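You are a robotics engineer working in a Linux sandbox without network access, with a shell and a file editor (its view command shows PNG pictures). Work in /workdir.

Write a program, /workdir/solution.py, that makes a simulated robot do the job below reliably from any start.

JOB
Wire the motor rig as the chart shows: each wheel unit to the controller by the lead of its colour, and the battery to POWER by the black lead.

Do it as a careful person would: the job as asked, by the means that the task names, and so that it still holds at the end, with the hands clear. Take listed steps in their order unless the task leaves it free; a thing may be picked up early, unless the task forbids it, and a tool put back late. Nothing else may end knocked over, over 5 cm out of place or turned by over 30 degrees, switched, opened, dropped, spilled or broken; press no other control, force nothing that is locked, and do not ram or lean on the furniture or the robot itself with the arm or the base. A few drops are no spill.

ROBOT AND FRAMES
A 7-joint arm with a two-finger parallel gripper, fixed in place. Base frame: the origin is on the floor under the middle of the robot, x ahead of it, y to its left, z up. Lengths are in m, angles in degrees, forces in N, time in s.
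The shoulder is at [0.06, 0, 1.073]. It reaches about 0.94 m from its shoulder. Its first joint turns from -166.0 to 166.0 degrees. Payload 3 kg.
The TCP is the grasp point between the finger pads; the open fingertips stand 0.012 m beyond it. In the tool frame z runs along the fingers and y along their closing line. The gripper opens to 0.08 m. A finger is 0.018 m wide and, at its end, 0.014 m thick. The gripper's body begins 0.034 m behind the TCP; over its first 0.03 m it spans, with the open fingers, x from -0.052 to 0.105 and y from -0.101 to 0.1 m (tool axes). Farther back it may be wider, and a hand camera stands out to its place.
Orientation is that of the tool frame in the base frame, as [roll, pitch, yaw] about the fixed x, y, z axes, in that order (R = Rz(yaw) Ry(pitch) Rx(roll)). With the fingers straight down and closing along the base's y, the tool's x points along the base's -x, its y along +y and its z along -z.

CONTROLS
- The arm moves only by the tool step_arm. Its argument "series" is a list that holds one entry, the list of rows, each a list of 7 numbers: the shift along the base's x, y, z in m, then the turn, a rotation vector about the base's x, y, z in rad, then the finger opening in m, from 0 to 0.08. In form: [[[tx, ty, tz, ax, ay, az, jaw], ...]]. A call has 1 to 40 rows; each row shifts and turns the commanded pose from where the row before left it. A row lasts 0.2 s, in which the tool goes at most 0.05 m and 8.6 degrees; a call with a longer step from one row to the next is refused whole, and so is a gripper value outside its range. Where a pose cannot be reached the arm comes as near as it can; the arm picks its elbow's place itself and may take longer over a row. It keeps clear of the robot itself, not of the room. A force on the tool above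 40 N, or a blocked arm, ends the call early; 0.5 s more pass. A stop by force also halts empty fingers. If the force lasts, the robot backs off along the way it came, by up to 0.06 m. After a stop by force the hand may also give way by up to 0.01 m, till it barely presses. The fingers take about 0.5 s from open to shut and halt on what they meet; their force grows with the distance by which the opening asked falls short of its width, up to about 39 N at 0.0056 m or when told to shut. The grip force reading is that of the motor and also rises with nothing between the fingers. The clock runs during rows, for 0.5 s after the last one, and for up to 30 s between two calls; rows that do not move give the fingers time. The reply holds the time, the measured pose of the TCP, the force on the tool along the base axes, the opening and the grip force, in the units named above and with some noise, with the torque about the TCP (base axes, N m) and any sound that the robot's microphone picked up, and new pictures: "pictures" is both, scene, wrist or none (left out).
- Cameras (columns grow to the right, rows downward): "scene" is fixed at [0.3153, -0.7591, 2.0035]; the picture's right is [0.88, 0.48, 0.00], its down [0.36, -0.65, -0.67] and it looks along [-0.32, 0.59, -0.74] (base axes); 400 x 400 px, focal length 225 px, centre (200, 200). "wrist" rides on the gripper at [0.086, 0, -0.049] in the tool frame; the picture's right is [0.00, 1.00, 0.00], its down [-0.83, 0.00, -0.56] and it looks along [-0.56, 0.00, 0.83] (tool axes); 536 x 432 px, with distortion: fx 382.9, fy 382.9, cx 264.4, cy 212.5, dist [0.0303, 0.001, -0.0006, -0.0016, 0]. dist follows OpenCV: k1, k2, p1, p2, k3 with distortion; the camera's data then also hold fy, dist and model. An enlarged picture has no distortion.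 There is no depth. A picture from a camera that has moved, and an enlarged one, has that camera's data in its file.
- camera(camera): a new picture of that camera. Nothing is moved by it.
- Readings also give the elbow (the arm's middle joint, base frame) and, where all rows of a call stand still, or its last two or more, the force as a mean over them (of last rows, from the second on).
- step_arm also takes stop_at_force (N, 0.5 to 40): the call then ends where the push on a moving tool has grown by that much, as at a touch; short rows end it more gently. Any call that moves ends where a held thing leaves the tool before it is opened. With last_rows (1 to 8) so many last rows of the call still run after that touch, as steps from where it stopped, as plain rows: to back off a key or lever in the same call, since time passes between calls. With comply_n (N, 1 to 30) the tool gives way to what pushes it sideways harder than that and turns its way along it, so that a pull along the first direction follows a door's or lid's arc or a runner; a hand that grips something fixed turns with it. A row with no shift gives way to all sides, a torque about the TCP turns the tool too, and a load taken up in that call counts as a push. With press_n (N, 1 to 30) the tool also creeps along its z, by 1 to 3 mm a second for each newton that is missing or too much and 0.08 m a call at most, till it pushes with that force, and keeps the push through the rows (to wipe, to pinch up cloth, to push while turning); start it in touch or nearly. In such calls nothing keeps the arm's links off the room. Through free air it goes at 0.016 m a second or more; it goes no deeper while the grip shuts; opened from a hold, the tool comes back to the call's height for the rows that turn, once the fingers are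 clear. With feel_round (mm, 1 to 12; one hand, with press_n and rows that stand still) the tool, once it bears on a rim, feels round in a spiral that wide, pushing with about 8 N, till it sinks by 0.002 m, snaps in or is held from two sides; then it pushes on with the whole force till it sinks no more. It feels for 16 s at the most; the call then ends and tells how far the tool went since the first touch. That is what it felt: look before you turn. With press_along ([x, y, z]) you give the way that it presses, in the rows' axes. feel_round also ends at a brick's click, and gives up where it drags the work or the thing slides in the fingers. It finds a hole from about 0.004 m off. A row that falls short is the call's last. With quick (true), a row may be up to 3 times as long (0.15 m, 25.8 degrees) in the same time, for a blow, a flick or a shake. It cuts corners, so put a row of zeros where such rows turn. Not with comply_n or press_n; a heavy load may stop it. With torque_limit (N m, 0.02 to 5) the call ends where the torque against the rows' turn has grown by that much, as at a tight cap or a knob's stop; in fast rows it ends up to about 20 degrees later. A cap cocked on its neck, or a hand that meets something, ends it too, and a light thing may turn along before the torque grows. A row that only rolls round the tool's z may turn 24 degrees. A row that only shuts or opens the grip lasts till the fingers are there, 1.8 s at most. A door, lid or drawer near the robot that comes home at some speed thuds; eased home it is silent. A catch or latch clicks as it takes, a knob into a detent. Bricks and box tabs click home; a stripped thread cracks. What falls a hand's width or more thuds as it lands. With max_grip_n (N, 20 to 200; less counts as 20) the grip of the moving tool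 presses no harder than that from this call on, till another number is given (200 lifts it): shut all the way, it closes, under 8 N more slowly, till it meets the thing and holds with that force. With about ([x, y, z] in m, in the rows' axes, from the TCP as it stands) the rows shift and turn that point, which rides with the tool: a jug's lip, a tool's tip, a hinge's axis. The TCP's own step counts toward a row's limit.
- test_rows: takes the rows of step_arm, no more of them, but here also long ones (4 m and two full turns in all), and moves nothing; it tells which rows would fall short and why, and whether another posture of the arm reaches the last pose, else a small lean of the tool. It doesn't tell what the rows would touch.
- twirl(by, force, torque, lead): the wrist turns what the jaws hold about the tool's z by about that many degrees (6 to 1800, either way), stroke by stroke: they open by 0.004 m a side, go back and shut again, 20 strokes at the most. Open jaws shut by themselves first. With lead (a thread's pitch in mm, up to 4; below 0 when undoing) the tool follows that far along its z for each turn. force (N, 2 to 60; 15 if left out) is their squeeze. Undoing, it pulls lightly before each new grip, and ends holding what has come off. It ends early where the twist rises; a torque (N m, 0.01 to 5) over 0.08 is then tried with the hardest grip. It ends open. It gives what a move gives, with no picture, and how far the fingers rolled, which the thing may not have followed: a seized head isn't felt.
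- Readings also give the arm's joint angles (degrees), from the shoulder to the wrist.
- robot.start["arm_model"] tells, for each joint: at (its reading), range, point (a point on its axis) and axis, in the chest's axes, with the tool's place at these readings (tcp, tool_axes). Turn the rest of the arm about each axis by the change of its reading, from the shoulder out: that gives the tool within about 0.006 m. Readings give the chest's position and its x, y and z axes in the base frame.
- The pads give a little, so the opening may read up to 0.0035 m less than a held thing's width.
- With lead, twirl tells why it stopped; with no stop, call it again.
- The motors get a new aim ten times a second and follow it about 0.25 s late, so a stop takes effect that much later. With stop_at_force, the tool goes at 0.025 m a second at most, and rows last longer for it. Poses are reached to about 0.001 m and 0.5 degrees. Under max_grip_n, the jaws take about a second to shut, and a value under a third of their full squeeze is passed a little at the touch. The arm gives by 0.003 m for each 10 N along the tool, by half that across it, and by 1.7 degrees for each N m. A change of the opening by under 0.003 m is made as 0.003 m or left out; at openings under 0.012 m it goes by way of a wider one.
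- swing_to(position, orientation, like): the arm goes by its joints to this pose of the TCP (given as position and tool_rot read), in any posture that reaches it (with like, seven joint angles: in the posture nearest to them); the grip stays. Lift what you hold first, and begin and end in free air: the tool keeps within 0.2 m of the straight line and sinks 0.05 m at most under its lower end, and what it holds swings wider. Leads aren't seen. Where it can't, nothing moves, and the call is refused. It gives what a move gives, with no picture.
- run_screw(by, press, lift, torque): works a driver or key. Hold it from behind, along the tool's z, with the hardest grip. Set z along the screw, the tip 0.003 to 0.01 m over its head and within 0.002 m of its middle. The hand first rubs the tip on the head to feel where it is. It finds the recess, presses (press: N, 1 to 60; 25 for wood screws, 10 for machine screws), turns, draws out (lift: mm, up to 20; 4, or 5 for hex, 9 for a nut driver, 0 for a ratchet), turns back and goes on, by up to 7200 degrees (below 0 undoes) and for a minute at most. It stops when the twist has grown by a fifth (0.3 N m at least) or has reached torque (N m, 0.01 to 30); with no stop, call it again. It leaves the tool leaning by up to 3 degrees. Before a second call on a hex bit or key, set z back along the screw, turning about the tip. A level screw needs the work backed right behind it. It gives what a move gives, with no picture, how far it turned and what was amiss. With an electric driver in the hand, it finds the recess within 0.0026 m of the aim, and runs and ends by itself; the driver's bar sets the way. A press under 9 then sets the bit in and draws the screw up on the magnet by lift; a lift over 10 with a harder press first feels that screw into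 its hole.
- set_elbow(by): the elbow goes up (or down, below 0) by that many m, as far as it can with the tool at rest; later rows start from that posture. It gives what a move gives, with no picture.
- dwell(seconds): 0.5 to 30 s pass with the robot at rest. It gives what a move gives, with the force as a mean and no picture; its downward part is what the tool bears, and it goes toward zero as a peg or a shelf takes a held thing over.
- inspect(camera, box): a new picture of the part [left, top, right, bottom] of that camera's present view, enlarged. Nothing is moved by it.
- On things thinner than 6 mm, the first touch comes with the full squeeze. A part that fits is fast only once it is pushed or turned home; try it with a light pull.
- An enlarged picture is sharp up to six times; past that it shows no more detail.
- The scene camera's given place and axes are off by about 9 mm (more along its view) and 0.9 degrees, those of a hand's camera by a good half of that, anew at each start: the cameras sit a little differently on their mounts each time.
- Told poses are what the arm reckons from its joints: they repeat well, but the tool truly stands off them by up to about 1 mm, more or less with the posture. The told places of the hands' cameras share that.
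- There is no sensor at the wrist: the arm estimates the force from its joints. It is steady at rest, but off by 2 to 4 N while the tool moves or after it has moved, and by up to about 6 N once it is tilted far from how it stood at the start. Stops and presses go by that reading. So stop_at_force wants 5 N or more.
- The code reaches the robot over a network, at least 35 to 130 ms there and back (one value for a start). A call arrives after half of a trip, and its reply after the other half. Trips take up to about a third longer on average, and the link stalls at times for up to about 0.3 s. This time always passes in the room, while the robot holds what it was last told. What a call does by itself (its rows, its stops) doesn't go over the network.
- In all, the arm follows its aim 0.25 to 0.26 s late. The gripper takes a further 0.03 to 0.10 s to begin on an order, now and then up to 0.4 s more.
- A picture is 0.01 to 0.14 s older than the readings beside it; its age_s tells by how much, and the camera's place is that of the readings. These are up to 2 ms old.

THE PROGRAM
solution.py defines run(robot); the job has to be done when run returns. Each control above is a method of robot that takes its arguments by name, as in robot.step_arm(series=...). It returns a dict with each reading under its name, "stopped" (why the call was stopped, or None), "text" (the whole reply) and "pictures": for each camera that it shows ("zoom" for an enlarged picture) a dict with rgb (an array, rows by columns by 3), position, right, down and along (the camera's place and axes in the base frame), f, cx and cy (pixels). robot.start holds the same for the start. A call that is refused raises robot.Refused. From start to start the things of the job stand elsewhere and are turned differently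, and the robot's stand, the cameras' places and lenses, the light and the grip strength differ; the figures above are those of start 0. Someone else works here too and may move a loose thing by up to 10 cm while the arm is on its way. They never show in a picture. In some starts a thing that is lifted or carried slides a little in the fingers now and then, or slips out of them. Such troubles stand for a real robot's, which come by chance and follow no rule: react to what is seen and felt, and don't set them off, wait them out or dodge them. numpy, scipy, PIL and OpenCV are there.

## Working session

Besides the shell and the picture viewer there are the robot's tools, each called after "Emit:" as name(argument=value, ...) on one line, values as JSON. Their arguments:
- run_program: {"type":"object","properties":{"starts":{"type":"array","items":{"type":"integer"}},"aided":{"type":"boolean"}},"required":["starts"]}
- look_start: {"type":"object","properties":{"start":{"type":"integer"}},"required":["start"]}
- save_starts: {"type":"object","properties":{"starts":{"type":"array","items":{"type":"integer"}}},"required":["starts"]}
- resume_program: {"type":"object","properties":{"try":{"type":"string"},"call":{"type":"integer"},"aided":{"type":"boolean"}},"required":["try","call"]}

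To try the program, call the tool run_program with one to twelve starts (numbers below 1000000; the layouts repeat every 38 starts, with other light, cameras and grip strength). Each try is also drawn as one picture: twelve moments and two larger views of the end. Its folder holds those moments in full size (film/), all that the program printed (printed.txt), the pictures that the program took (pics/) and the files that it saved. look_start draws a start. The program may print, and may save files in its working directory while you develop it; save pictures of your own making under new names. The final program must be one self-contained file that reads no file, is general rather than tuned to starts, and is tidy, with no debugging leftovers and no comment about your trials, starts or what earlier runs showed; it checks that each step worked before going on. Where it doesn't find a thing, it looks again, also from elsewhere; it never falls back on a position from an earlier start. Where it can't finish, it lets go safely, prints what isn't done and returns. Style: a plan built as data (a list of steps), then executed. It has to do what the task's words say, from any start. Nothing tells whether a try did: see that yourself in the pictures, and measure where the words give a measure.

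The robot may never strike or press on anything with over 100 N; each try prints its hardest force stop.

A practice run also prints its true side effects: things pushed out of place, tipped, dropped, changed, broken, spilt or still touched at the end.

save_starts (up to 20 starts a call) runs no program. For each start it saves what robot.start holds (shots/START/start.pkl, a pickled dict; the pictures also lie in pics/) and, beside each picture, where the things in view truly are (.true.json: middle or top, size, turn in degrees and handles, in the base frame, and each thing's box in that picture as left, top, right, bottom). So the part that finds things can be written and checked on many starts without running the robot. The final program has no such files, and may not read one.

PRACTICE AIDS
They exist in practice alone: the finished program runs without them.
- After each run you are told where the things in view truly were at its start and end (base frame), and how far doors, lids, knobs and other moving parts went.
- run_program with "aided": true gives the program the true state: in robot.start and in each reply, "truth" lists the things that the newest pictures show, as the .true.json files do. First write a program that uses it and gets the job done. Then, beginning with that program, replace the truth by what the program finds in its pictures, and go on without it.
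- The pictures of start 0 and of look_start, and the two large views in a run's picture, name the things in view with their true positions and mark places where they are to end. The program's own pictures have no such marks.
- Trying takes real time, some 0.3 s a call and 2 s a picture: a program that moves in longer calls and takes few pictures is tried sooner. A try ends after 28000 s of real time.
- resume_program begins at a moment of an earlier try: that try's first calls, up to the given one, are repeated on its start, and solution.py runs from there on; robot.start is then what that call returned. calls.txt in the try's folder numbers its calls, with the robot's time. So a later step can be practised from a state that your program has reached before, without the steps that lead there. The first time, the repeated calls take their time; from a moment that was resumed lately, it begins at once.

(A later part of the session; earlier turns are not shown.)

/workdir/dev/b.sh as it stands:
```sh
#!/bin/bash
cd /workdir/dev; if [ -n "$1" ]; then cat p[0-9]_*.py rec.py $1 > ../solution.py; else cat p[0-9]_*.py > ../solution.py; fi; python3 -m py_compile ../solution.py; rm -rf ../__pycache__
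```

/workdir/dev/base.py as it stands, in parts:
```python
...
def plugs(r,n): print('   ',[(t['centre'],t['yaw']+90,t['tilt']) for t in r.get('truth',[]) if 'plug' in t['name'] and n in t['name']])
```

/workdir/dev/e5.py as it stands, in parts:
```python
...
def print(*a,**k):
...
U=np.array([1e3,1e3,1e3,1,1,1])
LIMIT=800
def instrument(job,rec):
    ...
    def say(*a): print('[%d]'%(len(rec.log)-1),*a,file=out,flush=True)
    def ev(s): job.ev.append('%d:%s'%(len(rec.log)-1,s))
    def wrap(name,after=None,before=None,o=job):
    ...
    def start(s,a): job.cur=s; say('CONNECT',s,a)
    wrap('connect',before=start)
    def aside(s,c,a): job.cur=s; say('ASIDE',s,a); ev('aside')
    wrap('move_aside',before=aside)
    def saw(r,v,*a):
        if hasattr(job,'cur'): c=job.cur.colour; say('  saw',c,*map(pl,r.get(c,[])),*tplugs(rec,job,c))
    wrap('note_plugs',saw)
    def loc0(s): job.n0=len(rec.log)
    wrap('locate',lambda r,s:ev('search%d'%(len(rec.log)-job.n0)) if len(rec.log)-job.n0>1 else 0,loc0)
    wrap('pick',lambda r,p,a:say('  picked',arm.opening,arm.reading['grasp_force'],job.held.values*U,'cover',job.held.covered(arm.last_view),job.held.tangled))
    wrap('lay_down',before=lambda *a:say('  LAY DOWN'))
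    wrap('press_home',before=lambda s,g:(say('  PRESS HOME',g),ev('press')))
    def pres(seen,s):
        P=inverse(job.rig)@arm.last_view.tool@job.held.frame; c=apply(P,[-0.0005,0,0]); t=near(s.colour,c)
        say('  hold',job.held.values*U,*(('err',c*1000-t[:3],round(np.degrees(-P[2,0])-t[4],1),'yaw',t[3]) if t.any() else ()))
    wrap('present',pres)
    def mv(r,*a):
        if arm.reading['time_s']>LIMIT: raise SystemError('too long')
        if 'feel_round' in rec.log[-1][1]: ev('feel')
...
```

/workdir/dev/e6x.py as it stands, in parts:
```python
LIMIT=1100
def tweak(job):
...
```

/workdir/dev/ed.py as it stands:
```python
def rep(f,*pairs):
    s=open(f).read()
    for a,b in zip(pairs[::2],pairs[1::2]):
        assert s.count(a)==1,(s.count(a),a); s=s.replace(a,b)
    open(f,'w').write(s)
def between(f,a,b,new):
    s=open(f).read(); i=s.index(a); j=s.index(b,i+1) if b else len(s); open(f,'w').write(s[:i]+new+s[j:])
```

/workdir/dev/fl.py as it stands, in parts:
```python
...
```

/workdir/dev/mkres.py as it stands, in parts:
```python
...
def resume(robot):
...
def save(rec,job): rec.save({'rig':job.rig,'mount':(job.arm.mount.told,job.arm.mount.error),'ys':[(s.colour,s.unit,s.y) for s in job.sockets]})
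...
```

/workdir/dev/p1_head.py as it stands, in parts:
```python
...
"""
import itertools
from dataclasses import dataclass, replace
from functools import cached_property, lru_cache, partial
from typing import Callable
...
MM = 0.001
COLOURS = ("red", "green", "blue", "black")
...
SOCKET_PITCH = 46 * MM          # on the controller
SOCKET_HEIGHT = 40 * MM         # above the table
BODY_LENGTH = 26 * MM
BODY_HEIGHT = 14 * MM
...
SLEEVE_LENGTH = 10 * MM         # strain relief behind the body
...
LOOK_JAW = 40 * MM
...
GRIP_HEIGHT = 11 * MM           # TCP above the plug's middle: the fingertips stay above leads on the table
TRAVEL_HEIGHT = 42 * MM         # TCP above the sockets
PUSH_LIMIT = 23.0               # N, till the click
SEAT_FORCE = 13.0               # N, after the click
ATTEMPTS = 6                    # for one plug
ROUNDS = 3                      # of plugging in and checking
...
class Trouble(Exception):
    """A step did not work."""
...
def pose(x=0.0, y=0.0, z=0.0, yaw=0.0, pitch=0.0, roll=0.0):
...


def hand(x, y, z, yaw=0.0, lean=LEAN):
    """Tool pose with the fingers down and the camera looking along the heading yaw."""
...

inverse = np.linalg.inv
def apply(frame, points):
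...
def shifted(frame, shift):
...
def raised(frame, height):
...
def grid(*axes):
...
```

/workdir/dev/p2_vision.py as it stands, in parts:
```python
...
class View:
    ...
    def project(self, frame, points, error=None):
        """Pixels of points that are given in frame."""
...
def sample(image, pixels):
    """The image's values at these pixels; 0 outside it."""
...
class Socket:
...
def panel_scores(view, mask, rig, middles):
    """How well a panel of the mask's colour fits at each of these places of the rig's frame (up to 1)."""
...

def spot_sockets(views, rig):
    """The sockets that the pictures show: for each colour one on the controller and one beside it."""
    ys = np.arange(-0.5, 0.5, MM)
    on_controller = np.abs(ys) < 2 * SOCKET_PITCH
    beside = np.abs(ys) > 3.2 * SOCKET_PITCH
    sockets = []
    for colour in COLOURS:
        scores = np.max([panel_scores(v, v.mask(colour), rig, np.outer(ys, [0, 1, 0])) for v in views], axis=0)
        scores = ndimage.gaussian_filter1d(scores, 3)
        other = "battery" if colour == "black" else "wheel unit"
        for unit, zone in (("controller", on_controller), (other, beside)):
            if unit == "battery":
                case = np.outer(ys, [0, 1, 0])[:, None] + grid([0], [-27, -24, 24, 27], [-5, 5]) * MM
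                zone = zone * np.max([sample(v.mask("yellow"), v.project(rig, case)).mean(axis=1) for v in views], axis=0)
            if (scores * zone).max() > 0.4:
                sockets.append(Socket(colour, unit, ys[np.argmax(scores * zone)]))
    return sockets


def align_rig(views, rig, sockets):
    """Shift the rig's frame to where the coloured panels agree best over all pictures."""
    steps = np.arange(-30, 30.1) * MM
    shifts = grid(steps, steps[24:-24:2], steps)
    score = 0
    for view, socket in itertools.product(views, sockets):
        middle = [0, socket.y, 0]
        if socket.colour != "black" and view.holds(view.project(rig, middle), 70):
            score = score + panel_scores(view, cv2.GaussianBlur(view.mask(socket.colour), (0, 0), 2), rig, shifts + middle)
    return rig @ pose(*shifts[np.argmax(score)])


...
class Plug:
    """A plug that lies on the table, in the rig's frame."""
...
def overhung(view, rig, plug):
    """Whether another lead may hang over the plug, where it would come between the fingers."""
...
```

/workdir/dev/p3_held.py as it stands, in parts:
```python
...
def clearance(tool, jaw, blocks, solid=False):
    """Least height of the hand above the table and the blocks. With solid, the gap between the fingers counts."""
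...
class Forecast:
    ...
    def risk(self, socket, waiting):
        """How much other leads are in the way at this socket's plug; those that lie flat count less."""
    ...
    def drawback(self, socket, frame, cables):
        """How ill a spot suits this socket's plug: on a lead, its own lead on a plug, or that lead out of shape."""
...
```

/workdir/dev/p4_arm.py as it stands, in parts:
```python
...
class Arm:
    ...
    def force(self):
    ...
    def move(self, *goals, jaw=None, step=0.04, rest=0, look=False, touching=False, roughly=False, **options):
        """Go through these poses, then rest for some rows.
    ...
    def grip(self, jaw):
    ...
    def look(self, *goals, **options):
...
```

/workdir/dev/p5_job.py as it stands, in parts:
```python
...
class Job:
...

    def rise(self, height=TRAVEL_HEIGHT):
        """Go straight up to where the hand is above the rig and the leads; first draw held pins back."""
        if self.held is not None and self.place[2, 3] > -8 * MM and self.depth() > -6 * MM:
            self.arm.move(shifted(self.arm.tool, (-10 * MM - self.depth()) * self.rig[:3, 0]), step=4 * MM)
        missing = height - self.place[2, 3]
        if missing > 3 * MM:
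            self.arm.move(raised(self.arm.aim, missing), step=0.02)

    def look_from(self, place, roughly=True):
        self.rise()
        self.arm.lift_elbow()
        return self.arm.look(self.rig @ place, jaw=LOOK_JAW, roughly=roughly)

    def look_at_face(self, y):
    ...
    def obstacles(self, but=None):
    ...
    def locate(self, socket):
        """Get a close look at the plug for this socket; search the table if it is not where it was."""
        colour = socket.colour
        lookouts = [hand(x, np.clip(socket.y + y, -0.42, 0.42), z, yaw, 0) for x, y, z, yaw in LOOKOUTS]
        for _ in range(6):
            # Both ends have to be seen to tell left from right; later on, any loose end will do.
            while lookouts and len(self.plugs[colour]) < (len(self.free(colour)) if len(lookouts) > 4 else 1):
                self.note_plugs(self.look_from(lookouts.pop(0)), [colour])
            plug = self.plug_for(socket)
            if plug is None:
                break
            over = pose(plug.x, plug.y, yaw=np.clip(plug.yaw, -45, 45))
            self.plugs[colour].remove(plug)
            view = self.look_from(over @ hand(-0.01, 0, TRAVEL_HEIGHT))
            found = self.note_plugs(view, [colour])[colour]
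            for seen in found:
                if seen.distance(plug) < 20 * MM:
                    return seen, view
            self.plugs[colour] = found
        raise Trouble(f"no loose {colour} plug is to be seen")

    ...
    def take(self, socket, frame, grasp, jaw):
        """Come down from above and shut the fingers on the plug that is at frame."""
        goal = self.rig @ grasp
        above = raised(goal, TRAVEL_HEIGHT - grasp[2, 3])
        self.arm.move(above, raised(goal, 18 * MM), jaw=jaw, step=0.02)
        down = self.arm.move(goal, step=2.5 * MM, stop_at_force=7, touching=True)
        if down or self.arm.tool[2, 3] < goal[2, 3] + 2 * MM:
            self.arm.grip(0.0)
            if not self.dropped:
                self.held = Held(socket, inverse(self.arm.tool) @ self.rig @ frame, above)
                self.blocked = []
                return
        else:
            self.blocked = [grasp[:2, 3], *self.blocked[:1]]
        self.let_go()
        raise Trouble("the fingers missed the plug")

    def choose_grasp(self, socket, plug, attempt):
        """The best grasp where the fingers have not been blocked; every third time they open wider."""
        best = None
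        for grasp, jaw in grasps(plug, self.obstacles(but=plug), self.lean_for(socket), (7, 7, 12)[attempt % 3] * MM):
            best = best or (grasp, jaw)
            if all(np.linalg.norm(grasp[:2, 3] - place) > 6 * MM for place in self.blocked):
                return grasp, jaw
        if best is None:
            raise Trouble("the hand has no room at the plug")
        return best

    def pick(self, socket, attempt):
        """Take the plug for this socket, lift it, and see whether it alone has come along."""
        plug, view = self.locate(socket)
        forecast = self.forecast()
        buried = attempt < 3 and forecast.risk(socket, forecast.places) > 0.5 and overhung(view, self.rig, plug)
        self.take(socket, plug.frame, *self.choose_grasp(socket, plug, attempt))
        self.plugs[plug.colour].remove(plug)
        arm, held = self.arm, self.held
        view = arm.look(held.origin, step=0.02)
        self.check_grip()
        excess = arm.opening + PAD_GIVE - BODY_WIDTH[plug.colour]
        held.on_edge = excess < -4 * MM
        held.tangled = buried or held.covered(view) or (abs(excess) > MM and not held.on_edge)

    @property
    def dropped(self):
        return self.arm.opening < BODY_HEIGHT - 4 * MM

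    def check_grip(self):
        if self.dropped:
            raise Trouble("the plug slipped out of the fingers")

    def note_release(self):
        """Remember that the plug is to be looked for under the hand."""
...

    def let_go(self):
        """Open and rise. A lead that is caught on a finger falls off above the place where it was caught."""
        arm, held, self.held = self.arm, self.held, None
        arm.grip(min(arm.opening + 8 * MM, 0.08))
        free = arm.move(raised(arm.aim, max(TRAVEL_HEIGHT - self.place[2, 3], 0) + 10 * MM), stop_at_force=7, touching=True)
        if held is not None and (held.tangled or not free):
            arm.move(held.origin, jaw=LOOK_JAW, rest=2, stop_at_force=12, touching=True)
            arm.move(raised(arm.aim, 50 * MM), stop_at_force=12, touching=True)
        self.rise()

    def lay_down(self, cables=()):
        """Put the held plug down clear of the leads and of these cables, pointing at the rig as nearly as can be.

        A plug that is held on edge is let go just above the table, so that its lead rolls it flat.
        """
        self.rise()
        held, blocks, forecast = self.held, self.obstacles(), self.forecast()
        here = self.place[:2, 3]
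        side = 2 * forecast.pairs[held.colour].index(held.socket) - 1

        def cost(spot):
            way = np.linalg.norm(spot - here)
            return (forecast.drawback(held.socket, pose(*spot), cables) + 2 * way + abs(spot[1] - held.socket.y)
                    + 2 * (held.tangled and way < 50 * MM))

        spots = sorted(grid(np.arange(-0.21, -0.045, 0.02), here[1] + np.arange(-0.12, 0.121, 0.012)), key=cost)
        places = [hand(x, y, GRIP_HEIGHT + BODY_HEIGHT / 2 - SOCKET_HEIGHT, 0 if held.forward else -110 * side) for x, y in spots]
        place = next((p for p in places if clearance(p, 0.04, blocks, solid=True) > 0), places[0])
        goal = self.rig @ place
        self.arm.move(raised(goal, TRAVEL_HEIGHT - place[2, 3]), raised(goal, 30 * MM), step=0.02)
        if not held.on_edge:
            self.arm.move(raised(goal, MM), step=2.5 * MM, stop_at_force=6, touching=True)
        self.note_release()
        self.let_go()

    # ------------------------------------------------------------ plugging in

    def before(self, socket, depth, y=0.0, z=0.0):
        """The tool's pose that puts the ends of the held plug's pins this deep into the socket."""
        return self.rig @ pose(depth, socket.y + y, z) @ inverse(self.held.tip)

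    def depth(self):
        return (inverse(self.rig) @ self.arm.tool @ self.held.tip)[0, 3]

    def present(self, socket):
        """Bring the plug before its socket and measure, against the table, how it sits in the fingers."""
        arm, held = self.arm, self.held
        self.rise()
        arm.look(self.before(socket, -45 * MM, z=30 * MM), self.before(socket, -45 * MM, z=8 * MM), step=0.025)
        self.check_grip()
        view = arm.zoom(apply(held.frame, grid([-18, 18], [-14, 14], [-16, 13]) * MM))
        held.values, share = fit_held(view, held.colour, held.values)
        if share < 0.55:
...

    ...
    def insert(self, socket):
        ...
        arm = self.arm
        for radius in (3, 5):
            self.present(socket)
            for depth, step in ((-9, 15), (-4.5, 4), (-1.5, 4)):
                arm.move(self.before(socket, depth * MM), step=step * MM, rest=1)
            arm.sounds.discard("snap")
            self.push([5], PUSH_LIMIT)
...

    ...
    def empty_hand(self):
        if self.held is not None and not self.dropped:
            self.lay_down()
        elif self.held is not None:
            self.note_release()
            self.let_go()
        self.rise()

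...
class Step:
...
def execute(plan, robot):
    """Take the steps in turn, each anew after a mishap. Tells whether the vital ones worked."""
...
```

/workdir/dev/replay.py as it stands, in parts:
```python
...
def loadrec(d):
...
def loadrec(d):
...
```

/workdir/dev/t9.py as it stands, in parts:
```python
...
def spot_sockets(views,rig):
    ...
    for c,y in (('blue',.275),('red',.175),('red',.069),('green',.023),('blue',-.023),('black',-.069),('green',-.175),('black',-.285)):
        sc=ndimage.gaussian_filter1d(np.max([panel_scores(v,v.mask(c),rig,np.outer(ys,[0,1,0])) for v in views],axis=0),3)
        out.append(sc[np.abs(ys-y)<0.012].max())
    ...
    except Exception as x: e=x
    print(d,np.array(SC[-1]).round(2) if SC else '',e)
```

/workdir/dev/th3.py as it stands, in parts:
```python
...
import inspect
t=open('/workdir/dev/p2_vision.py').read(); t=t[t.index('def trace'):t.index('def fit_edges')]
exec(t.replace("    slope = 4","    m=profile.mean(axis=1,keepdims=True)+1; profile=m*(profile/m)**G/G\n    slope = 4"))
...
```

View /workdir/pics/m.png

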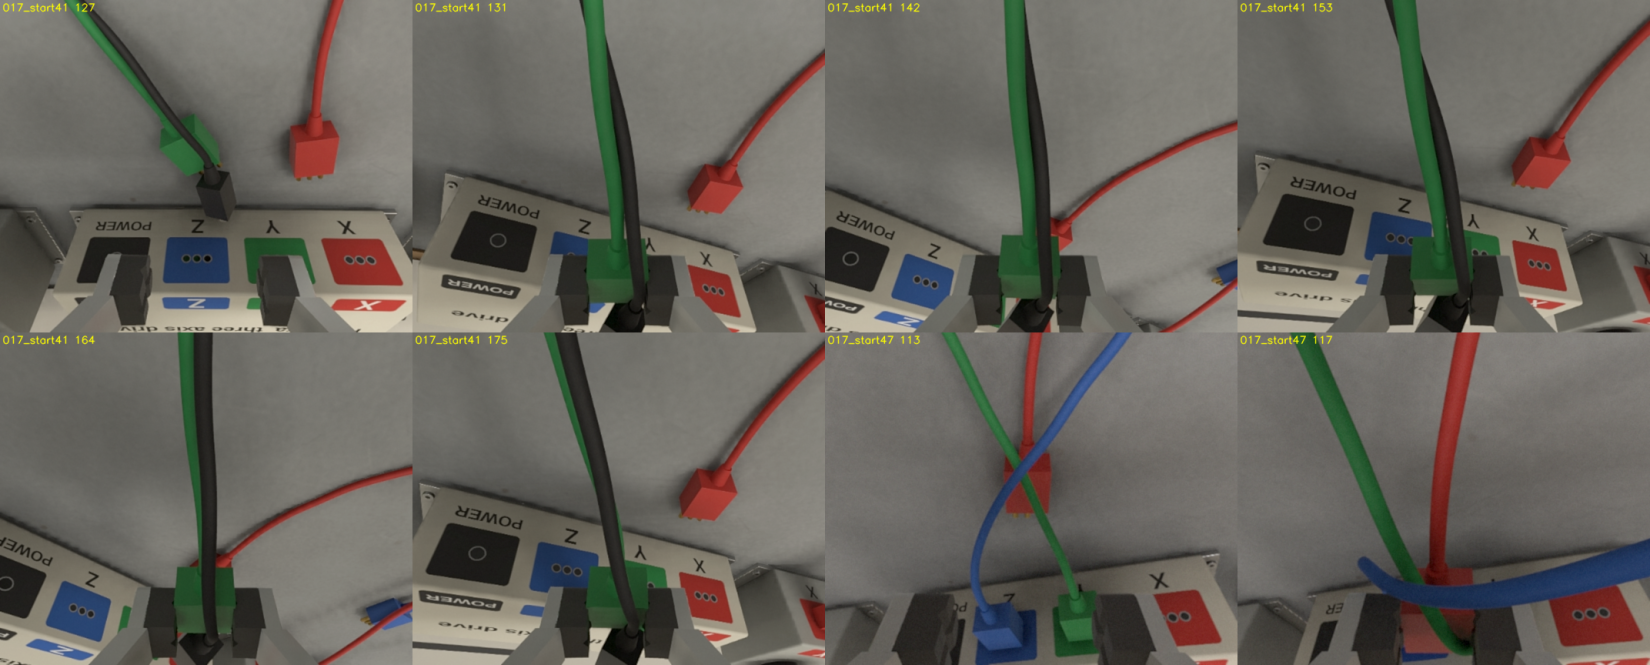

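```bash
cd /workdir/dev; mkdir -p bak3; cp p[0-9]_*.py e5.py bak3/; python3 - <<'E'
from ed import *
rep('p1_head.py','''ATTEMPTS = 6 ''','''CATCH_FORCE = 12.0              # N: the hand, the plug or a lead is caught on something
ATTEMPTS = 6 ''','''import itertools
''','''import itertools
from contextlib import suppress
''')
between('p2_vision.py','def spot_sockets','def align_rig','''def spot_sockets(views, rig):
    """The sockets that the pictures show: for each colour one on the controller and one beside it."""
    ys = np.arange(-0.5, 0.5, MM)
    middles = np.outer(ys, [0, 1, 0])
    flanks = middles[:, None] + grid([0], [-27, -24, 24, 27], [-5, 5]) * MM
    yellow = np.max([sample(view.mask("yellow"), view.project(rig, flanks)).mean(axis=1) for view in views], axis=0)
    beside = np.abs(ys) > 3.2 * SOCKET_PITCH
    zones = {"controller": np.abs(ys) < 2 * SOCKET_PITCH, "wheel unit": beside, "battery": beside * yellow}
    sockets = []
    for colour in COLOURS:
        masks = [ndimage.maximum_filter(view.mask(colour), 3 if colour == "black" else 1) for view in views]
        scores = np.max([panel_scores(view, mask, raised(rig, height * MM), middles) - 0.01 * abs(height)
                         for view, mask in zip(views, masks) for height in (0, -4, 4, -8, 8)], axis=0)
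        scores = ndimage.gaussian_filter1d(scores, 3)
        for unit in ("controller", "battery" if colour == "black" else "wheel unit"):
            if (scores * zones[unit]).max() > 0.4:
                sockets.append(Socket(colour, unit, ys[np.argmax(scores * zones[unit])]))
    return sockets


''')
between('p5_job.py','    def rise(self','    def look_from','''    def carry(self, *goals, **options):
        """Move the held plug slowly, and go back if it or a lead is caught."""
        start = self.arm.aim
        try:
            self.arm.move(*goals, stop_at_force=CATCH_FORCE, **options)
        except Trouble:
            self.check_grip()
            self.held.tangled = True
            self.arm.move(start, stop_at_force=CATCH_FORCE, touching=True)
            raise

    def draw_back(self):
        """Get the held plug away from the sockets, and out from under the plugs that are in them."""
        frame = inverse(self.rig) @ self.arm.tool @ self.held.frame
        outline = apply(frame, grid([-23, 23], [-7, 7], [0]) * MM)
        under = any(s.filled and np.abs(outline[:, 1] - s.y).min() < 25 * MM for s in self.sockets)
        stuck = self.held.tangled and frame[2, 3] < -BODY_HEIGHT
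        way = max(outline[:, 0].max() + 10 * MM + under * (BODY_LENGTH + SLEEVE_LENGTH), stuck * 40 * MM)
        if way > 4 * MM:
            goal = shifted(self.arm.tool, self.rig[:3, :3] @ [-way, 0, 2 * MM * (frame[2, 3] < -BODY_HEIGHT)])
            self.arm.move(goal, stop_at_force=2 * CATCH_FORCE)

    def rise(self):
        """Go straight up to where the hand is above the rig and the leads."""
        if self.place[2, 3] > TRAVEL_HEIGHT - 3 * MM:
            return
        if self.held is None:
            self.arm.move(self.at_height(TRAVEL_HEIGHT), stop_at_force=2 * CATCH_FORCE)
        else:
            self.draw_back()
            self.carry(self.at_height(TRAVEL_HEIGHT))

    def lower(self, height, force):
        """Go straight down, gently at the end, and tell whether the hand got there."""
        goal = self.at_height(height)
        return ((self.place[2, 3] < height + 20 * MM
                 or self.arm.move(raised(goal, 18 * MM), stop_at_force=CATCH_FORCE, touching=True))
                and self.arm.move(goal, step=2.5 * MM, stop_at_force=force, touching=True)
                or self.place[2, 3] < height + 2 * MM)

''')
rep('p5_job.py','''    def carry(self''','''    def at_height(self, height):
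        return raised(self.arm.aim, height - self.place[2, 3])

    def carry(self''')
between('p5_job.py','        goal = self.rig @ grasp\n','            self.arm.grip(0.0)','''        above = raised(self.rig @ grasp, TRAVEL_HEIGHT - grasp[2, 3])
        self.arm.move(above, jaw=jaw, step=0.02)
        if self.lower(grasp[2, 3], force=7):
''')
between('p5_job.py','        if best is None:\n            raise Trouble("the hand has no room','        self.check_grip()\n        excess','''        if best is None:
            self.drag_out(plug, attempt)
            raise Trouble("the hand had no room at the plug")
        return best

    def drag_out(self, plug, attempt):
        """Draw a plug away from the rig, with the tips of the shut fingers set lightly on it or on its lead."""
        spots = apply(plug.frame, np.outer(np.roll([0, -35, -55], -attempt), [MM, 0, 0]))
        places = [hand(min(x, -18 * MM), y, 15 * MM - SOCKET_HEIGHT) for x, y, _ in spots]
        place = next((p for p in places if clearance(p, 0.0, self.obstacles(but=plug)) > 0), None)
        if place is not None:
            self.arm.move(raised(self.rig @ place, TRAVEL_HEIGHT - place[2, 3]), jaw=0.0, rest=3)
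            self.lower(place[2, 3], force=5)
            self.arm.move(shifted(self.arm.aim, -60 * MM * self.rig[:3, 0]), step=4 * MM, press_n=5, touching=True)
            self.let_go()

    def pick(self, socket, attempt):
        """Take the plug for this socket, lift it, and see whether it alone has come along."""
        plug, view = self.locate(socket)
        forecast = self.forecast()
        buried = attempt < 3 and forecast.risk(socket, forecast.places) > 0.5 and overhung(view, self.rig, plug)
        self.take(socket, plug.frame, *self.choose_grasp(socket, plug, attempt))
        self.plugs[plug.colour].remove(plug)
        arm, held = self.arm, self.held
        self.rise()
        view = arm.look()
''')
between('p5_job.py','    def let_go(self)','    # ------------------------------------------------------------ plugging in','''    def let_go(self):
        """Open and rise. A lead that is caught on a finger falls off above the place where it was caught."""
        arm, held, self.held = self.arm, self.held, None
        arm.grip(min(arm.opening + 8 * MM, 0.08))
        top = self.at_height(max(TRAVEL_HEIGHT, self.place[2, 3]) + 10 * MM)
        free = arm.move(top, stop_at_force=7, touching=True)
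        if held is not None and (held.tangled or not free):
            arm.move(held.origin, jaw=LOOK_JAW, rest=2, stop_at_force=CATCH_FORCE, touching=True)
            arm.move(raised(arm.aim, 50 * MM), stop_at_force=CATCH_FORCE, touching=True)
        self.rise()

    def resting_place(self, cables):
        """The tool's pose that puts the held plug down clear of the leads and these cables, pointing at the rig."""
        held, blocks, forecast = self.held, self.obstacles(), self.forecast()
        here = self.place[:2, 3]
        side = 2 * forecast.pairs[held.colour].index(held.socket) - 1

        def cost(spot):
            way = np.linalg.norm(spot - here)
            return (forecast.drawback(held.socket, pose(*spot), cables) + 2 * way + abs(spot[1] - held.socket.y)
                    + 2 * (held.tangled and way < 50 * MM))

        spots = sorted(grid(np.arange(-0.21, -0.045, 0.02), here[1] + np.arange(-0.12, 0.121, 0.012)), key=cost)
        places = [hand(x, y, REST_HEIGHT, 0 if held.forward else -110 * side) for x, y in spots]
        return next((place for place in places if clearance(place, 0.04, blocks, solid=True) > 0), places[0])

    def lay_down(self, cables=()):
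        """Put the held plug down at a good place or, if it cannot be carried there, where it is.

        A plug that is held on edge is let go just above the table, so that its lead rolls it flat.
        """
        with suppress(Trouble):
            self.check_grip()
            self.rise()
            self.carry(raised(self.rig @ self.resting_place(cables), TRAVEL_HEIGHT - REST_HEIGHT))
        if not self.dropped:
            self.lower(REST_HEIGHT + (30 if self.held.on_edge else 1) * MM, force=6)
        self.note_release()
        self.let_go()

''')
rep('p5_job.py','''        arm.look(self.before(socket, -45 * MM, z=30 * MM), self.before(socket, -45 * MM, z=8 * MM), step=0.025)
''','''        self.carry(self.before(socket, -45 * MM, z=30 * MM), self.before(socket, -45 * MM, z=8 * MM))
        arm.look()
''','''            for depth, step in ((-9, 15), (-4.5, 4), (-1.5, 4)):
                arm.move(self.before(socket, depth * MM), step=step * MM, rest=1)
''','''            self.carry(self.before(socket, -9 * MM), rest=1)
            for depth in (-4.5, -1.5):
                arm.move(self.before(socket, depth * MM), step=4 * MM, rest=1)
''','''        if self.held is not None and not self.dropped:
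            self.lay_down()
        elif self.held is not None:
            self.note_release()
            self.let_go()
''','''        if self.held is not None:
            self.lay_down()
''','''    def before(self, socket, depth, y=0.0, z=0.0):''','''    def before(self, socket, depth, z=0.0):''','socket.y + y, z) @ inverse(self.held.tip)','socket.y, z) @ inverse(self.held.tip)')
rep('p1_head.py','''PUSH_LIMIT =''','''REST_HEIGHT = GRIP_HEIGHT + BODY_HEIGHT / 2 - SOCKET_HEIGHT     # TCP with the plug on the table
PUSH_LIMIT =''')
E
cat rec.py mkres.py; cat e7.py | head -40
```

```text
# ======== development only
import pickle, time
np.set_printoptions(suppress=True, linewidth=170, precision=2)
class Rec:
    def __init__(s, robot):
        s._r=robot; s.start=robot.start; s.Refused=robot.Refused; s.log=[]; s.truth=robot.start.get('truth',[]); s._add('start',{},robot.start)
    def _add(s,name,kw,r):
        q=dict(r); q['pictures']={k:{**v,'rgb':cv2.imencode('.png',np.asarray(v['rgb']))[1]} for k,v in (r.get('pictures') or {}).items()}
        if r.get('truth') and q['pictures']: s.truth=r['truth']
        s.log.append((name,kw,q))
    def __getattr__(s,name):
        def call(**kw):
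            r=getattr(s._r,name)(**kw); s._add(name,kw,r); return r
        return call
    def save(s,extra=None): pickle.dump((s.log,extra),open('rec.pkl','wb'))
def tplugs(rec,job,colour):
    out=[]
    for t in rec.truth:
        if 'plug' in t['name'] and colour in t['name']:
            out.append(np.r_[apply(inverse(job.rig),t['centre'])*1000,(t['yaw']+90-heading(job.rig[:3,0])+180)%360-180,90-t['tilt']].round(1))
    return out
def pl(p): return '(%.1f %.1f yaw %.0f%s s%.2f)'%(p.x*1000,p.y*1000,p.yaw,' R%d'%p.roll if p.roll else '',p.score)
# prints code that rebuilds a Job at a moment of an earlier run
import sys; exec(open('/workdir/dev/replay.py').read()); exec(open('/workdir/dev/hv.py').read())
log,ex=rawrec(sys.argv[1])
print('''
def resume(robot):
    rec=Rec(robot); job=Job.__new__(Job); job.arm=Arm(rec); job.blocked=[]; job.held=None; job.plugs={c:[] for c in COLOURS}
    job.rig=np.array(%r); m=job.arm.mount; m.told=np.array(%r); m.error=np.array(%r); m.samples=[0]*9
    job.sockets=[Socket(*s) for s in %r]
    return rec,job
def save(rec,job): rec.save({'rig':job.rig,'mount':(job.arm.mount.told,job.arm.mount.error),'ys':[(s.colour,s.unit,s.y) for s in job.sockets]})
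'''%(ex['rig'].tolist(),ex['mount'][0].tolist(),ex['mount'][1].tolist(),[(a,b,float(c)) for a,b,c in ex['ys']]))

def resume(robot):
    rec=Rec(robot); job=Job.__new__(Job); job.arm=Arm(rec); job.shoulder=np.array([0.06,0,1.073]); job.held=None; job.plugs={c:[] for c in COLOURS}
    job.rig=np.array([[0.7067844627544297, -0.707428947672284, 8.487765873286466e-05, 0.48532128722222084], [0.7074289522751612, 0.7067844616395825, -4.762050791382518e-05, 0.5142777966919289], [-2.6302084531638762e-05, 9.370234829092546e-05, 0.9999999952640353, 0.7803406655315122], [0.0, 0.0, 0.0, 1.0]]); m=job.arm.mount; m.told=np.array([[0.0007325206306534882, -0.8268770668300106, -0.5623822363518636, 0.08625439335428861], [0.9999992677514268, 0.001147436761990639, -0.00038455882117538476, 0.00025273951038852147], [0.000963280922357812, -0.5623815428510033, 0.826877301871559, -0.04933909924683477], [0.0, 0.0, 0.0, 1.0]]); m.error=np.array([-0.004203567786159851, 0.0021305791897485177, 0.0036162839891911, 0.346074205524752, 0.028294486088917072, -0.3262212552557038]); m.samples=[0]*9
    job.sockets=[Socket(*s) for s in [('red', 'controller', 0.06860787020522761), ('red', 'wheel unit', 0.17466260501507688), ('green', 'controller', 0.022661188979468203), ('green', 'wheel unit', -0.1754303766833031), ('blue', 'controller', -0.02332358852804211), ('blue', 'wheel unit', 0.27461545796083275), ('black', 'controller', -0.0693392587510989), ('black', 'battery', -0.2853406044658423)]]
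    return rec,job
def save(rec,job): rec.save({'rig':job.rig,'mount':(job.arm.mount.told,job.arm.mount.error),'ys':[(s.colour,s.unit,s.y) for s in job.sockets]})

def run(robot):
    rec,job=resume(robot); arm=job.arm; arm.jaw=0.027
    for k in range(6):
        arm.look(raised(arm.aim,0.01*(k>0)),stop_at_force=8,touching=True); print((job.place[:3,3]*1000).round(),(arm.force@job.rig[:3,:3]).round(1),arm.opening,bool(arm.reading['stopped']))
    save(rec,job)
```

```bash
cd /workdir/dev; python3 - <<'E'
from ed import *
between('p5_job.py','    def draw_back','    def rise(self','''    def draw_back(self):
        """Get the held plug away from the sockets, and out from under the plugs in them or whatever held it down."""
        frame = inverse(self.rig) @ self.arm.tool @ self.held.frame
        outline = apply(frame, grid([-23, 23], [-7, 7], [0]) * MM)
        on_table = frame[2, 3] < -BODY_HEIGHT
        way = outline[:, 0].max() + 10 * MM
        if any(socket.filled and np.abs(outline[:, 1] - socket.y).min() < 25 * MM for socket in self.sockets):
            way += BODY_LENGTH + SLEEVE_LENGTH
        if on_table and self.held.tangled:
            way = max(way, 40 * MM)
        if way > 4 * MM:
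            self.arm.move(shifted(self.arm.tool, self.rig[:3, :3] @ [-way, 0, 2 * MM * on_table]), step=4 * MM)

''')
between('p5_job.py','    def lower(self','    def look_from','''    def lower(self, goal, force):
        """Go down, gently at the end, and tell whether the hand got there before it met this force."""
        near = self.arm.aim[2, 3] < goal[2, 3] + 20 * MM
        if near or self.arm.move(raised(goal, 18 * MM), stop_at_force=CATCH_FORCE, touching=True):
            self.arm.move(goal, step=2.5 * MM, stop_at_force=force, touching=True)
        return self.arm.aim[2, 3] < goal[2, 3] + 2 * MM

''')
rep('p5_job.py','self.lower(grasp[2, 3], force=7)','self.lower(self.rig @ grasp, force=7)','self.lower(place[2, 3], force=5)','self.lower(self.rig @ place, force=5)',
'self.lower(REST_HEIGHT + (30 if self.held.on_edge else 1) * MM, force=6)','self.lower(self.at_height(REST_HEIGHT + (30 if self.held.on_edge else 1) * MM), force=6)')
rep('e5.py',"    wrap('lay_down'","    wrap('drag_out',before=lambda *a:(say('  DRAG'),ev('drag')))\n    wrap('lay_down'",
"def loc0(s): job.n0=len(rec.log)","looks=lambda:sum(bool(r['pictures']) for n,k,r in rec.log)\n    def loc0(s): job.n0=looks()","ev('search%d'%(len(rec.log)-job.n0)) if len(rec.log)-job.n0>1","ev('search%d'%(looks()-job.n0)) if looks()-job.n0>1","LIMIT=800","LIMIT=1100")
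rep('e6x.py','LIMIT=1100','LIMIT=1400')
E
sed -i "s/sc=ndimage.gaussian_filter1d(np.max(\[panel_scores(v,v.mask(c),rig,np.outer(ys,\[0,1,0\])) for v in views\],axis=0),3)/sc=ndimage.gaussian_filter1d(np.max([panel_scores(v,ndimage.maximum_filter(v.mask(c),3 if c=='black' else 1),raised(rig,h*MM),np.outer(ys,[0,1,0]))-.01*abs(h) for v in views for h in (0,4,-4,8,-8)],axis=0),3)/; s/if SC else '',e)/if SC else '',e,np.round([s.y*1000-job.sockets[0].y*1000+69 for s in job.sockets],1))/" t9.py; python3 t9.py '015*' '017*' 014_start15
(python3 mkres.py 017_start38; cat e5.py; cat <<'E'
def run(robot):
    rec,job=resume(robot); instrument(job,rec); job.arm.jaw=0.04
    for s in job.sockets: s.filled=s.unit!='battery'
    s=[s for s in job.sockets if not s.filled][0]; job.plugs['black']=[Plug('black',-.02,-.259,-100)]
    try: execute([Step('c',partial(job.connect,s),4)],rec); job.look_at_face(s.y)
    finally: print('filled',sum(s.filled for s in job.sockets),*job.ev); save(rec,job)
E
) > e7.py; bash b.sh e7.py; python3 - <<'E'
exec(open('/workdir/dev/replay.py').read())
log,ex=loadrec('017_start38'); print(log[190][2]['time_s'],log[27][2]['time_s'])
E
grep -n . ../runs/017_start38/calls.txt | sed -n '26,30p;188,194p' | cut -c1-150
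```

```text
014_start15 [0.9  0.89 0.89 0.9  0.9  0.88 0.89 0.88]  [  69.   175.    22.9 -175.1  -23.1  275.1  -69.1 -285. ]
015_start38 [0.88 0.89 0.89 0.9  0.89 0.86 0.89 0.89]  [  69.   174.9   23.  -175.1  -23.   274.9  -69.  -285.1]
015_start39 [0.89 0.89 0.89 0.89 0.88 0.87 0.85 0.8 ]  [  69.   175.4   23.1 -174.9  -22.9  275.6  -68.9 -284.8]
015_start40 [0.88 0.89 0.89 0.89 0.88 0.9  0.89 0.86]  [  69.   175.2   23.1 -174.9  -23.   275.4  -68.9 -284.7]
015_start41 [0.9  0.89 0.89 0.89 0.88 0.88 0.9  0.89]  [  69.   175.    23.  -174.9  -23.   274.9  -68.9 -285. ]
015_start42 [0.89 0.89 0.89 0.89 0.89 0.89 0.89 0.88]  [  69.   175.2   23.2 -174.6  -22.8  275.4  -68.7 -284.5]
015_start43 [0.89 0.89 0.89 0.9  0.89 0.88 0.89 0.89]  [  69.   175.1   23.1 -175.   -22.9  275.   -68.9 -284.9]
015_start44 [0.89 0.89 0.89 0.89 0.87 0.89 0.89 0.88]  [  69.   175.2   23.  -174.8  -23.   275.3  -68.9 -284.9]
015_start45 [0.89 0.89 0.9  0.9  0.89 0.89 0.9  0.88]  [  69.   175.1   23.1 -174.8  -22.8  275.   -68.7 -284.8]
015_start46 [0.9  0.9  0.89 0.9  0.89 0.89 0.89 0.88]  [  69.   175.    23.  -174.9  -23.   275.   -68.9 -284.8]
015_start57 [0.89 0.89 0.89 0.9  0.89 0.89 0.89 0.86]  [  69.   175.    23.  -175.1  -23.1  274.8  -69.1 -285.3]
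017_start38 [0.9  0.89 0.89 0.9  0.9  0.86 0.89 0.89]  [  69.   174.9   23.  -175.2  -23.   274.8  -69.  -285.2]
017_start39 [0.89 0.89 0.88 0.88 0.89 0.86 0.83 0.84]  [  69.   174.7   22.9 -175.2  -23.2  274.7  -69.3 -285.1]
017_start41 [0.89 0.89 0.89 0.89 0.89 0.89 0.88 0.88]  [  69.   175.1   23.  -174.9  -23.   275.1  -69.  -284.7]
017_start42 [0.89 0.89 0.9  0.9  0.89 0.89 0.9  0.88]  [  69.   174.9   23.  -174.9  -23.   274.9  -69.  -284.7]
017_start43 [0.89 0.9  0.89 0.9  0.89 0.88 0.9  0.85]  [  69.   175.1   22.9 -175.   -23.1  275.1  -69.1 -285.1]
017_start44 [0.88 0.89 0.89 0.89 0.87 0.89 0.89 0.84]  [  69.   174.9   22.7 -175.   -23.4  274.8  -69.7 -285.4]
017_start47 [0.89 0.89 0.89 0.89 0.88 0.89 0.89 0.87]  [  69.   174.9   23.  -175.1  -23.   274.7  -69.  -285.4]
017_start54 [0.89 0.9  0.89 0.89 0.89 0.88 0.9  0.9 ]  [  69.   175.1   23.  -174.8  -23.   275.2  -69.  -284.8]
366.3 63.4
26:26 62.0 s step_arm
27:27 63.4 s step_arm
28:28 67.8 s step_arm
29:29 70.0 s step_arm
30:30 71.1 s step_arm
188:188 362.9 s step_arm
189:189 364.1 s step_arm
190:190 366.3 s step_arm
191:191 371.6 s step_arm
192:192 375.6 s step_arm
193:193 382.0 s step_arm
194:194 390.2 s step_arm
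```

Emit:
resume_program(try="017_start38", call=190, aided=true)

```text
start 38: the program ran to its end; ended at 612 s after 57 calls; force stops 5, the hardest at 190 N; side effects: none; picture: runs/018_start38/film.png
truly, at the start (base frame, m): red motor lead middle [0.341, 0.488, 0.743]; green motor lead middle [0.43, 0.39, 0.743]; blue motor lead middle [0.233, 0.652, 0.743]; black power lead middle [0.578, 0.309, 0.743]; black power plug middle [0.707, 0.342, 0.747], turned -54.0 degrees
truly, at the end (base frame, m): red motor lead middle [0.37, 0.583, 0.755]; green motor lead middle [0.538, 0.462, 0.766]; green motor plug middle [0.669, 0.453, 0.784], turned -46.0 degrees; blue motor lead middle [0.387, 0.594, 0.761]; black power lead middle [0.587, 0.445, 0.764]; black power plug middle [0.719, 0.374, 0.751], turned 140.0 degrees; wiring chart middle [0.719, 0.703, 0.873], turned -46.0 degrees
filled 7 15:no loose black plug is t 26:elbow 31:no loose black plug is t 46:no loose black plug is t 50:search4 50:drag 56:hand had no room at plug
```

```bash
cd /workdir/dev; cut -c1-170 ../runs/018_start38/log.txt | head -70; python3 stops.py 018_start38 50 57 | cut -c1-200; python3 fl.py 4 018_start38:1,2,3,4,49,50,57
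```

```text
[0] CONNECT black lead to the battery 0
[1]   saw black [ -23.7 -260.2  -27.3 -170.1   26. ]
[2]   saw black (-20.0 -259.5 yaw -102 s0.73) [ -13.5  -73.5    0.5 -167.1    0. ] [ -23.7 -260.2  -27.3 -170.1   26. ]
[3]   saw black [ -23.7 -260.2  -27.3 -170.1   26. ]
[4]   saw black (-20.1 -261.5 yaw -119 R30 s0.65) [ -13.5  -73.5    0.5 -167.1    0. ] [ -23.7 -260.2  -27.3 -170.1   26. ]
[5]   saw black [ -23.7 -260.2  -27.3 -170.1   26. ]
[6]   saw black (-18.9 -257.5 yaw -96 s0.84) [ -23.7 -260.2  -27.3 -170.1   26. ]
[7]   saw black [ -23.7 -260.2  -27.3 -170.1   26. ]
[8]   saw black (-21.6 -259.7 yaw -100 R-30 s0.70) [ -23.7 -260.2  -27.3 -170.1   26. ]
[9]   saw black [ -23.7 -260.2  -27.3 -170.1   26. ]
[10]   saw black [ -13.5  -73.5    0.5 -167.1    0. ] [ -23.7 -260.2  -27.3 -170.1   26. ]
[11]   saw black [ -23.7 -260.2  -27.3 -170.1   26. ]
[12]   saw black [ -13.5  -73.5    0.5 -167.1    0. ]
[13]   saw black [ -23.7 -260.2  -27.3 -170.1   26. ]
[14]   saw black (-17.7 -259.4 yaw -105 s0.78) [ -13.5  -73.5    0.5 -167.1    0. ] [ -23.7 -260.2  -27.3 -170.1   26. ]
[15]   saw black [ -23.7 -260.2  -27.3 -170.1   26. ]
[15]   TROUBLE in locate no loose black plug is to be seen
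[15] CONNECT black lead to the battery 1
[16]   saw black (-20.1 -259.0 yaw -99 s0.80) [ -13.5  -73.5    0.5 -167.1    0. ] [ -23.7 -260.2  -27.3 -170.1   26. ]
[17]   saw black [ -23.7 -260.2  -27.3 -170.1   26. ]
[18]   saw black (-18.6 -261.7 yaw -114 s0.70) [ -13.5  -73.5    0.5 -167.1    0. ] [ -23.7 -260.2  -27.3 -170.1   26. ]
[19]   saw black [ -23.7 -260.2  -27.3 -170.1   26. ]
[20]   saw black (-18.5 -256.6 yaw -99 s0.77) [ -23.7 -260.2  -27.3 -170.1   26. ]
[21]   saw black [ -23.7 -260.2  -27.3 -170.1   26. ]
[22]   saw black (-20.2 -259.0 yaw -100 s0.76) [ -23.7 -260.2  -27.3 -170.1   26. ]
[23]   saw black [ -23.7 -260.2  -27.3 -170.1   26. ]
[24]   saw black (-107.7 -90.8 yaw 175 s0.63) [ -13.5  -73.5    0.5 -167.1    0. ] [ -23.7 -260.2  -27.3 -170.1   26. ]
[25]   saw black
[27]   saw black [ -23.7 -260.2  -27.3 -170.1   26. ]
[28]   saw black [ -13.5  -73.5    0.5 -167.1    0. ]
[29]   saw black [ -23.7 -260.2  -27.3 -170.1   26. ]
[30]   saw black (-17.7 -259.6 yaw -105 s0.80) [ -13.5  -73.5    0.5 -167.1    0. ] [ -23.7 -260.2  -27.3 -170.1   26. ]
[31]   saw black [ -23.7 -260.2  -27.3 -170.1   26. ]
[31]   TROUBLE in locate no loose black plug is to be seen
[31] CONNECT black lead to the battery 2
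[32]   saw black (-20.1 -259.4 yaw -99 s0.79) [ -13.5  -73.5    0.5 -167.1    0. ] [ -23.7 -260.2  -27.3 -170.1   26. ]
[33]   saw black [ -23.7 -260.2  -27.3 -170.1   26. ]
[34]   saw black (-18.6 -262.7 yaw -112 s0.66) [ -13.5  -73.5    0.5 -167.1    0. ] [ -23.7 -260.2  -27.3 -170.1   26. ]
[35]   saw black [ -23.7 -260.2  -27.3 -170.1   26. ]
[36]   saw black (-19.4 -257.1 yaw -98 s0.83) [ -23.7 -260.2  -27.3 -170.1   26. ]
[37]   saw black [ -23.7 -260.2  -27.3 -170.1   26. ]
[38]   saw black (-21.7 -259.7 yaw -100 R-30 s0.76) [ -23.7 -260.2  -27.3 -170.1   26. ]
[39]   saw black [ -23.7 -260.2  -27.3 -170.1   26. ]
[40]   saw black (-140.0 -73.7 yaw 137 R30 s0.64) [ -13.5  -73.5    0.5 -167.1    0. ] [ -23.7 -260.2  -27.3 -170.1   26. ]
[41]   saw black [ -13.5  -73.5    0.5 -167.1    0. ]
[42]   saw black [ -23.7 -260.2  -27.3 -170.1   26. ]
[43]   saw black [ -13.5  -73.5    0.5 -167.1    0. ]
[44]   saw black [ -23.7 -260.2  -27.3 -170.1   26. ]
[45]   saw black (-17.2 -259.7 yaw -103 s0.75) [ -13.5  -73.5    0.5 -167.1    0. ] [ -23.7 -260.2  -27.3 -170.1   26. ]
[46]   saw black [ -23.7 -260.2  -27.3 -170.1   26. ]
[46]   TROUBLE in locate no loose black plug is to be seen
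[46] CONNECT black lead to the battery 3
[47]   saw black (-20.0 -259.4 yaw -102 s0.81) [ -13.5  -73.5    0.5 -167.1    0. ] [ -23.7 -260.2  -27.3 -170.1   26. ]
[48]   saw black [ -23.7 -260.2  -27.3 -170.1   26. ]
[49]   saw black (-14.3 -249.1 yaw 90 R-30 s0.67) [ -13.5  -73.5    0.5 -167.1    0. ] [ -23.7 -260.2  -27.3 -170.1   26. ]
[50]   saw black (-20.6 -257.2 yaw -88 s0.79) [ -13.5  -73.5    0.5 -167.1    0. ] [ -23.7 -260.2  -27.3 -170.1   26. ]
[50]   DRAG
[53]     STOP stopped in row 5: the force on the tool changed by as much as was asked; the commanded pose now lies on the row's line, as far along as the tool got
[56]   TROUBLE in pick the hand had no room at the plug
50 step_arm {'pictures': 'wrist'} 11 [ -21.  -256.5   42.1] yaw 45.1 lean 10.2 F [ 1.1 -1.7 -1.2] 0.0403 591.3  
51 step_arm {} 9 [ -19.8 -257.1   42.9] yaw 0.1 lean 10.2 F [ 2.1 -1.3 -0.7] 0.0 598.5  
52 step_arm {'stop_at_force': 12.0} 2 [ -20.3 -257.2   -6.3] yaw 0.2 lean 10.2 F [ 2.  -0.8  0.3] 0.0 601.1  
53 step_arm {'stop_at_force': 5} 8 [ -20.2 -256.5  -12. ] yaw 0.1 lean 10.2 F [ 1.3 -0.1  1.4] 0.0 602.6 stopped in row 5: the force on the tool changed by as much as was asked; the commanded pose now
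54 step_arm {'press_n': 5} 16 [ -77.9 -258.5  -24. ] yaw 0.2 lean 10.2 F [ 3.1 -1.3  0.2] 0.0 606.3  
55 step_arm {} 2 [ -77.9 -258.5  -24.8] yaw 0.2 lean 10.2 F [ 1.8 -2.3 -0.4] 0.0081 607.5  
56 step_arm {'stop_at_force': 7} 2 [ -77.9 -258.7   51.9] yaw 0.2 lean 10.3 F [ 0.9 -1.5 -2.2] 0.0081 611.1  
57 step_arm {'pictures': 'wrist'} 4 [ -50.3 -288.    84.7] yaw -0.3 lean 9.6 F [ 1.4  0.1 -1. ] 0.04 612.4  
```

View /workdir/pics/m.png

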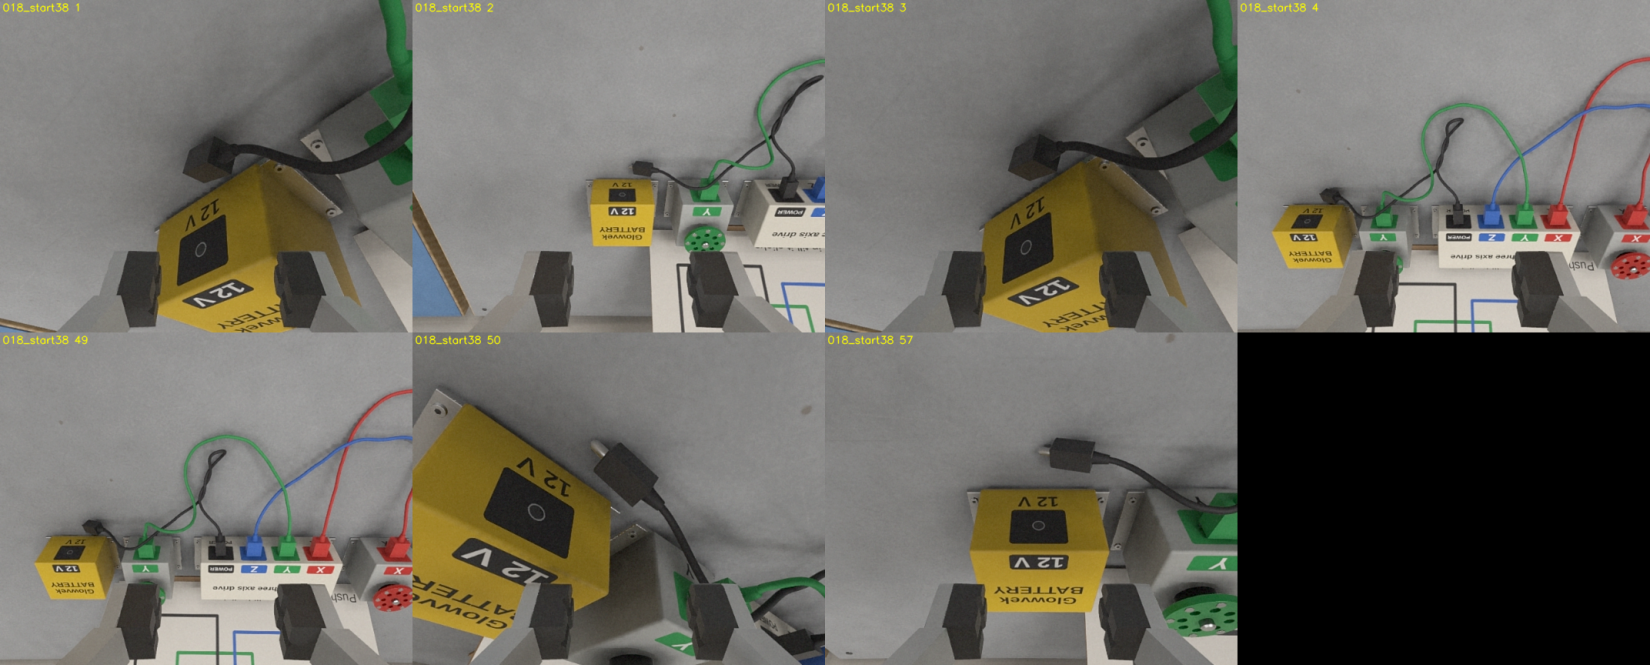

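```bash
cd /workdir/dev; python3 - <<'E'
from ed import *
rep('p5_job.py','        for _ in range(6):\n            # Both','        for turn in (1, 0, -1) * 2:\n            # Both','yaw=np.clip(plug.yaw, -45, 45))','yaw=turn * np.clip(plug.yaw, -45, 45))')
E
bash b.sh e7.py
```

```text
(no output)
```

Emit:
resume_program(try="017_start38", call=190, aided=true)

```text
start 38: the program ran to its end; ended at 507 s after 51 calls; force stops 2, the hardest at 40 N; side effects: none; picture: runs/019_start38/film.png
truly, at the start (base frame, m): red motor lead middle [0.341, 0.488, 0.743]; green motor lead middle [0.43, 0.39, 0.743]; blue motor lead middle [0.233, 0.652, 0.743]; black power lead middle [0.578, 0.309, 0.743]; black power plug middle [0.707, 0.342, 0.747], turned -54.0 degrees
truly, at the end (base frame, m): red motor lead middle [0.37, 0.583, 0.755]; green motor lead middle [0.538, 0.456, 0.77]; green motor plug middle [0.669, 0.453, 0.784], turned -46.0 degrees; blue motor lead middle [0.387, 0.594, 0.761]; black power lead middle [0.605, 0.427, 0.777]; black power plug middle [0.748, 0.374, 0.78], turned -145.0 degrees; wiring chart middle [0.719, 0.703, 0.873], turned -46.0 degrees
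filled 8 3:search3 3:drag 9:hand had no room at plug 12:search3 12:drag 18:hand had no room at plug 21:search3 21:drag 27:hand had no room at plug 30:search3
```

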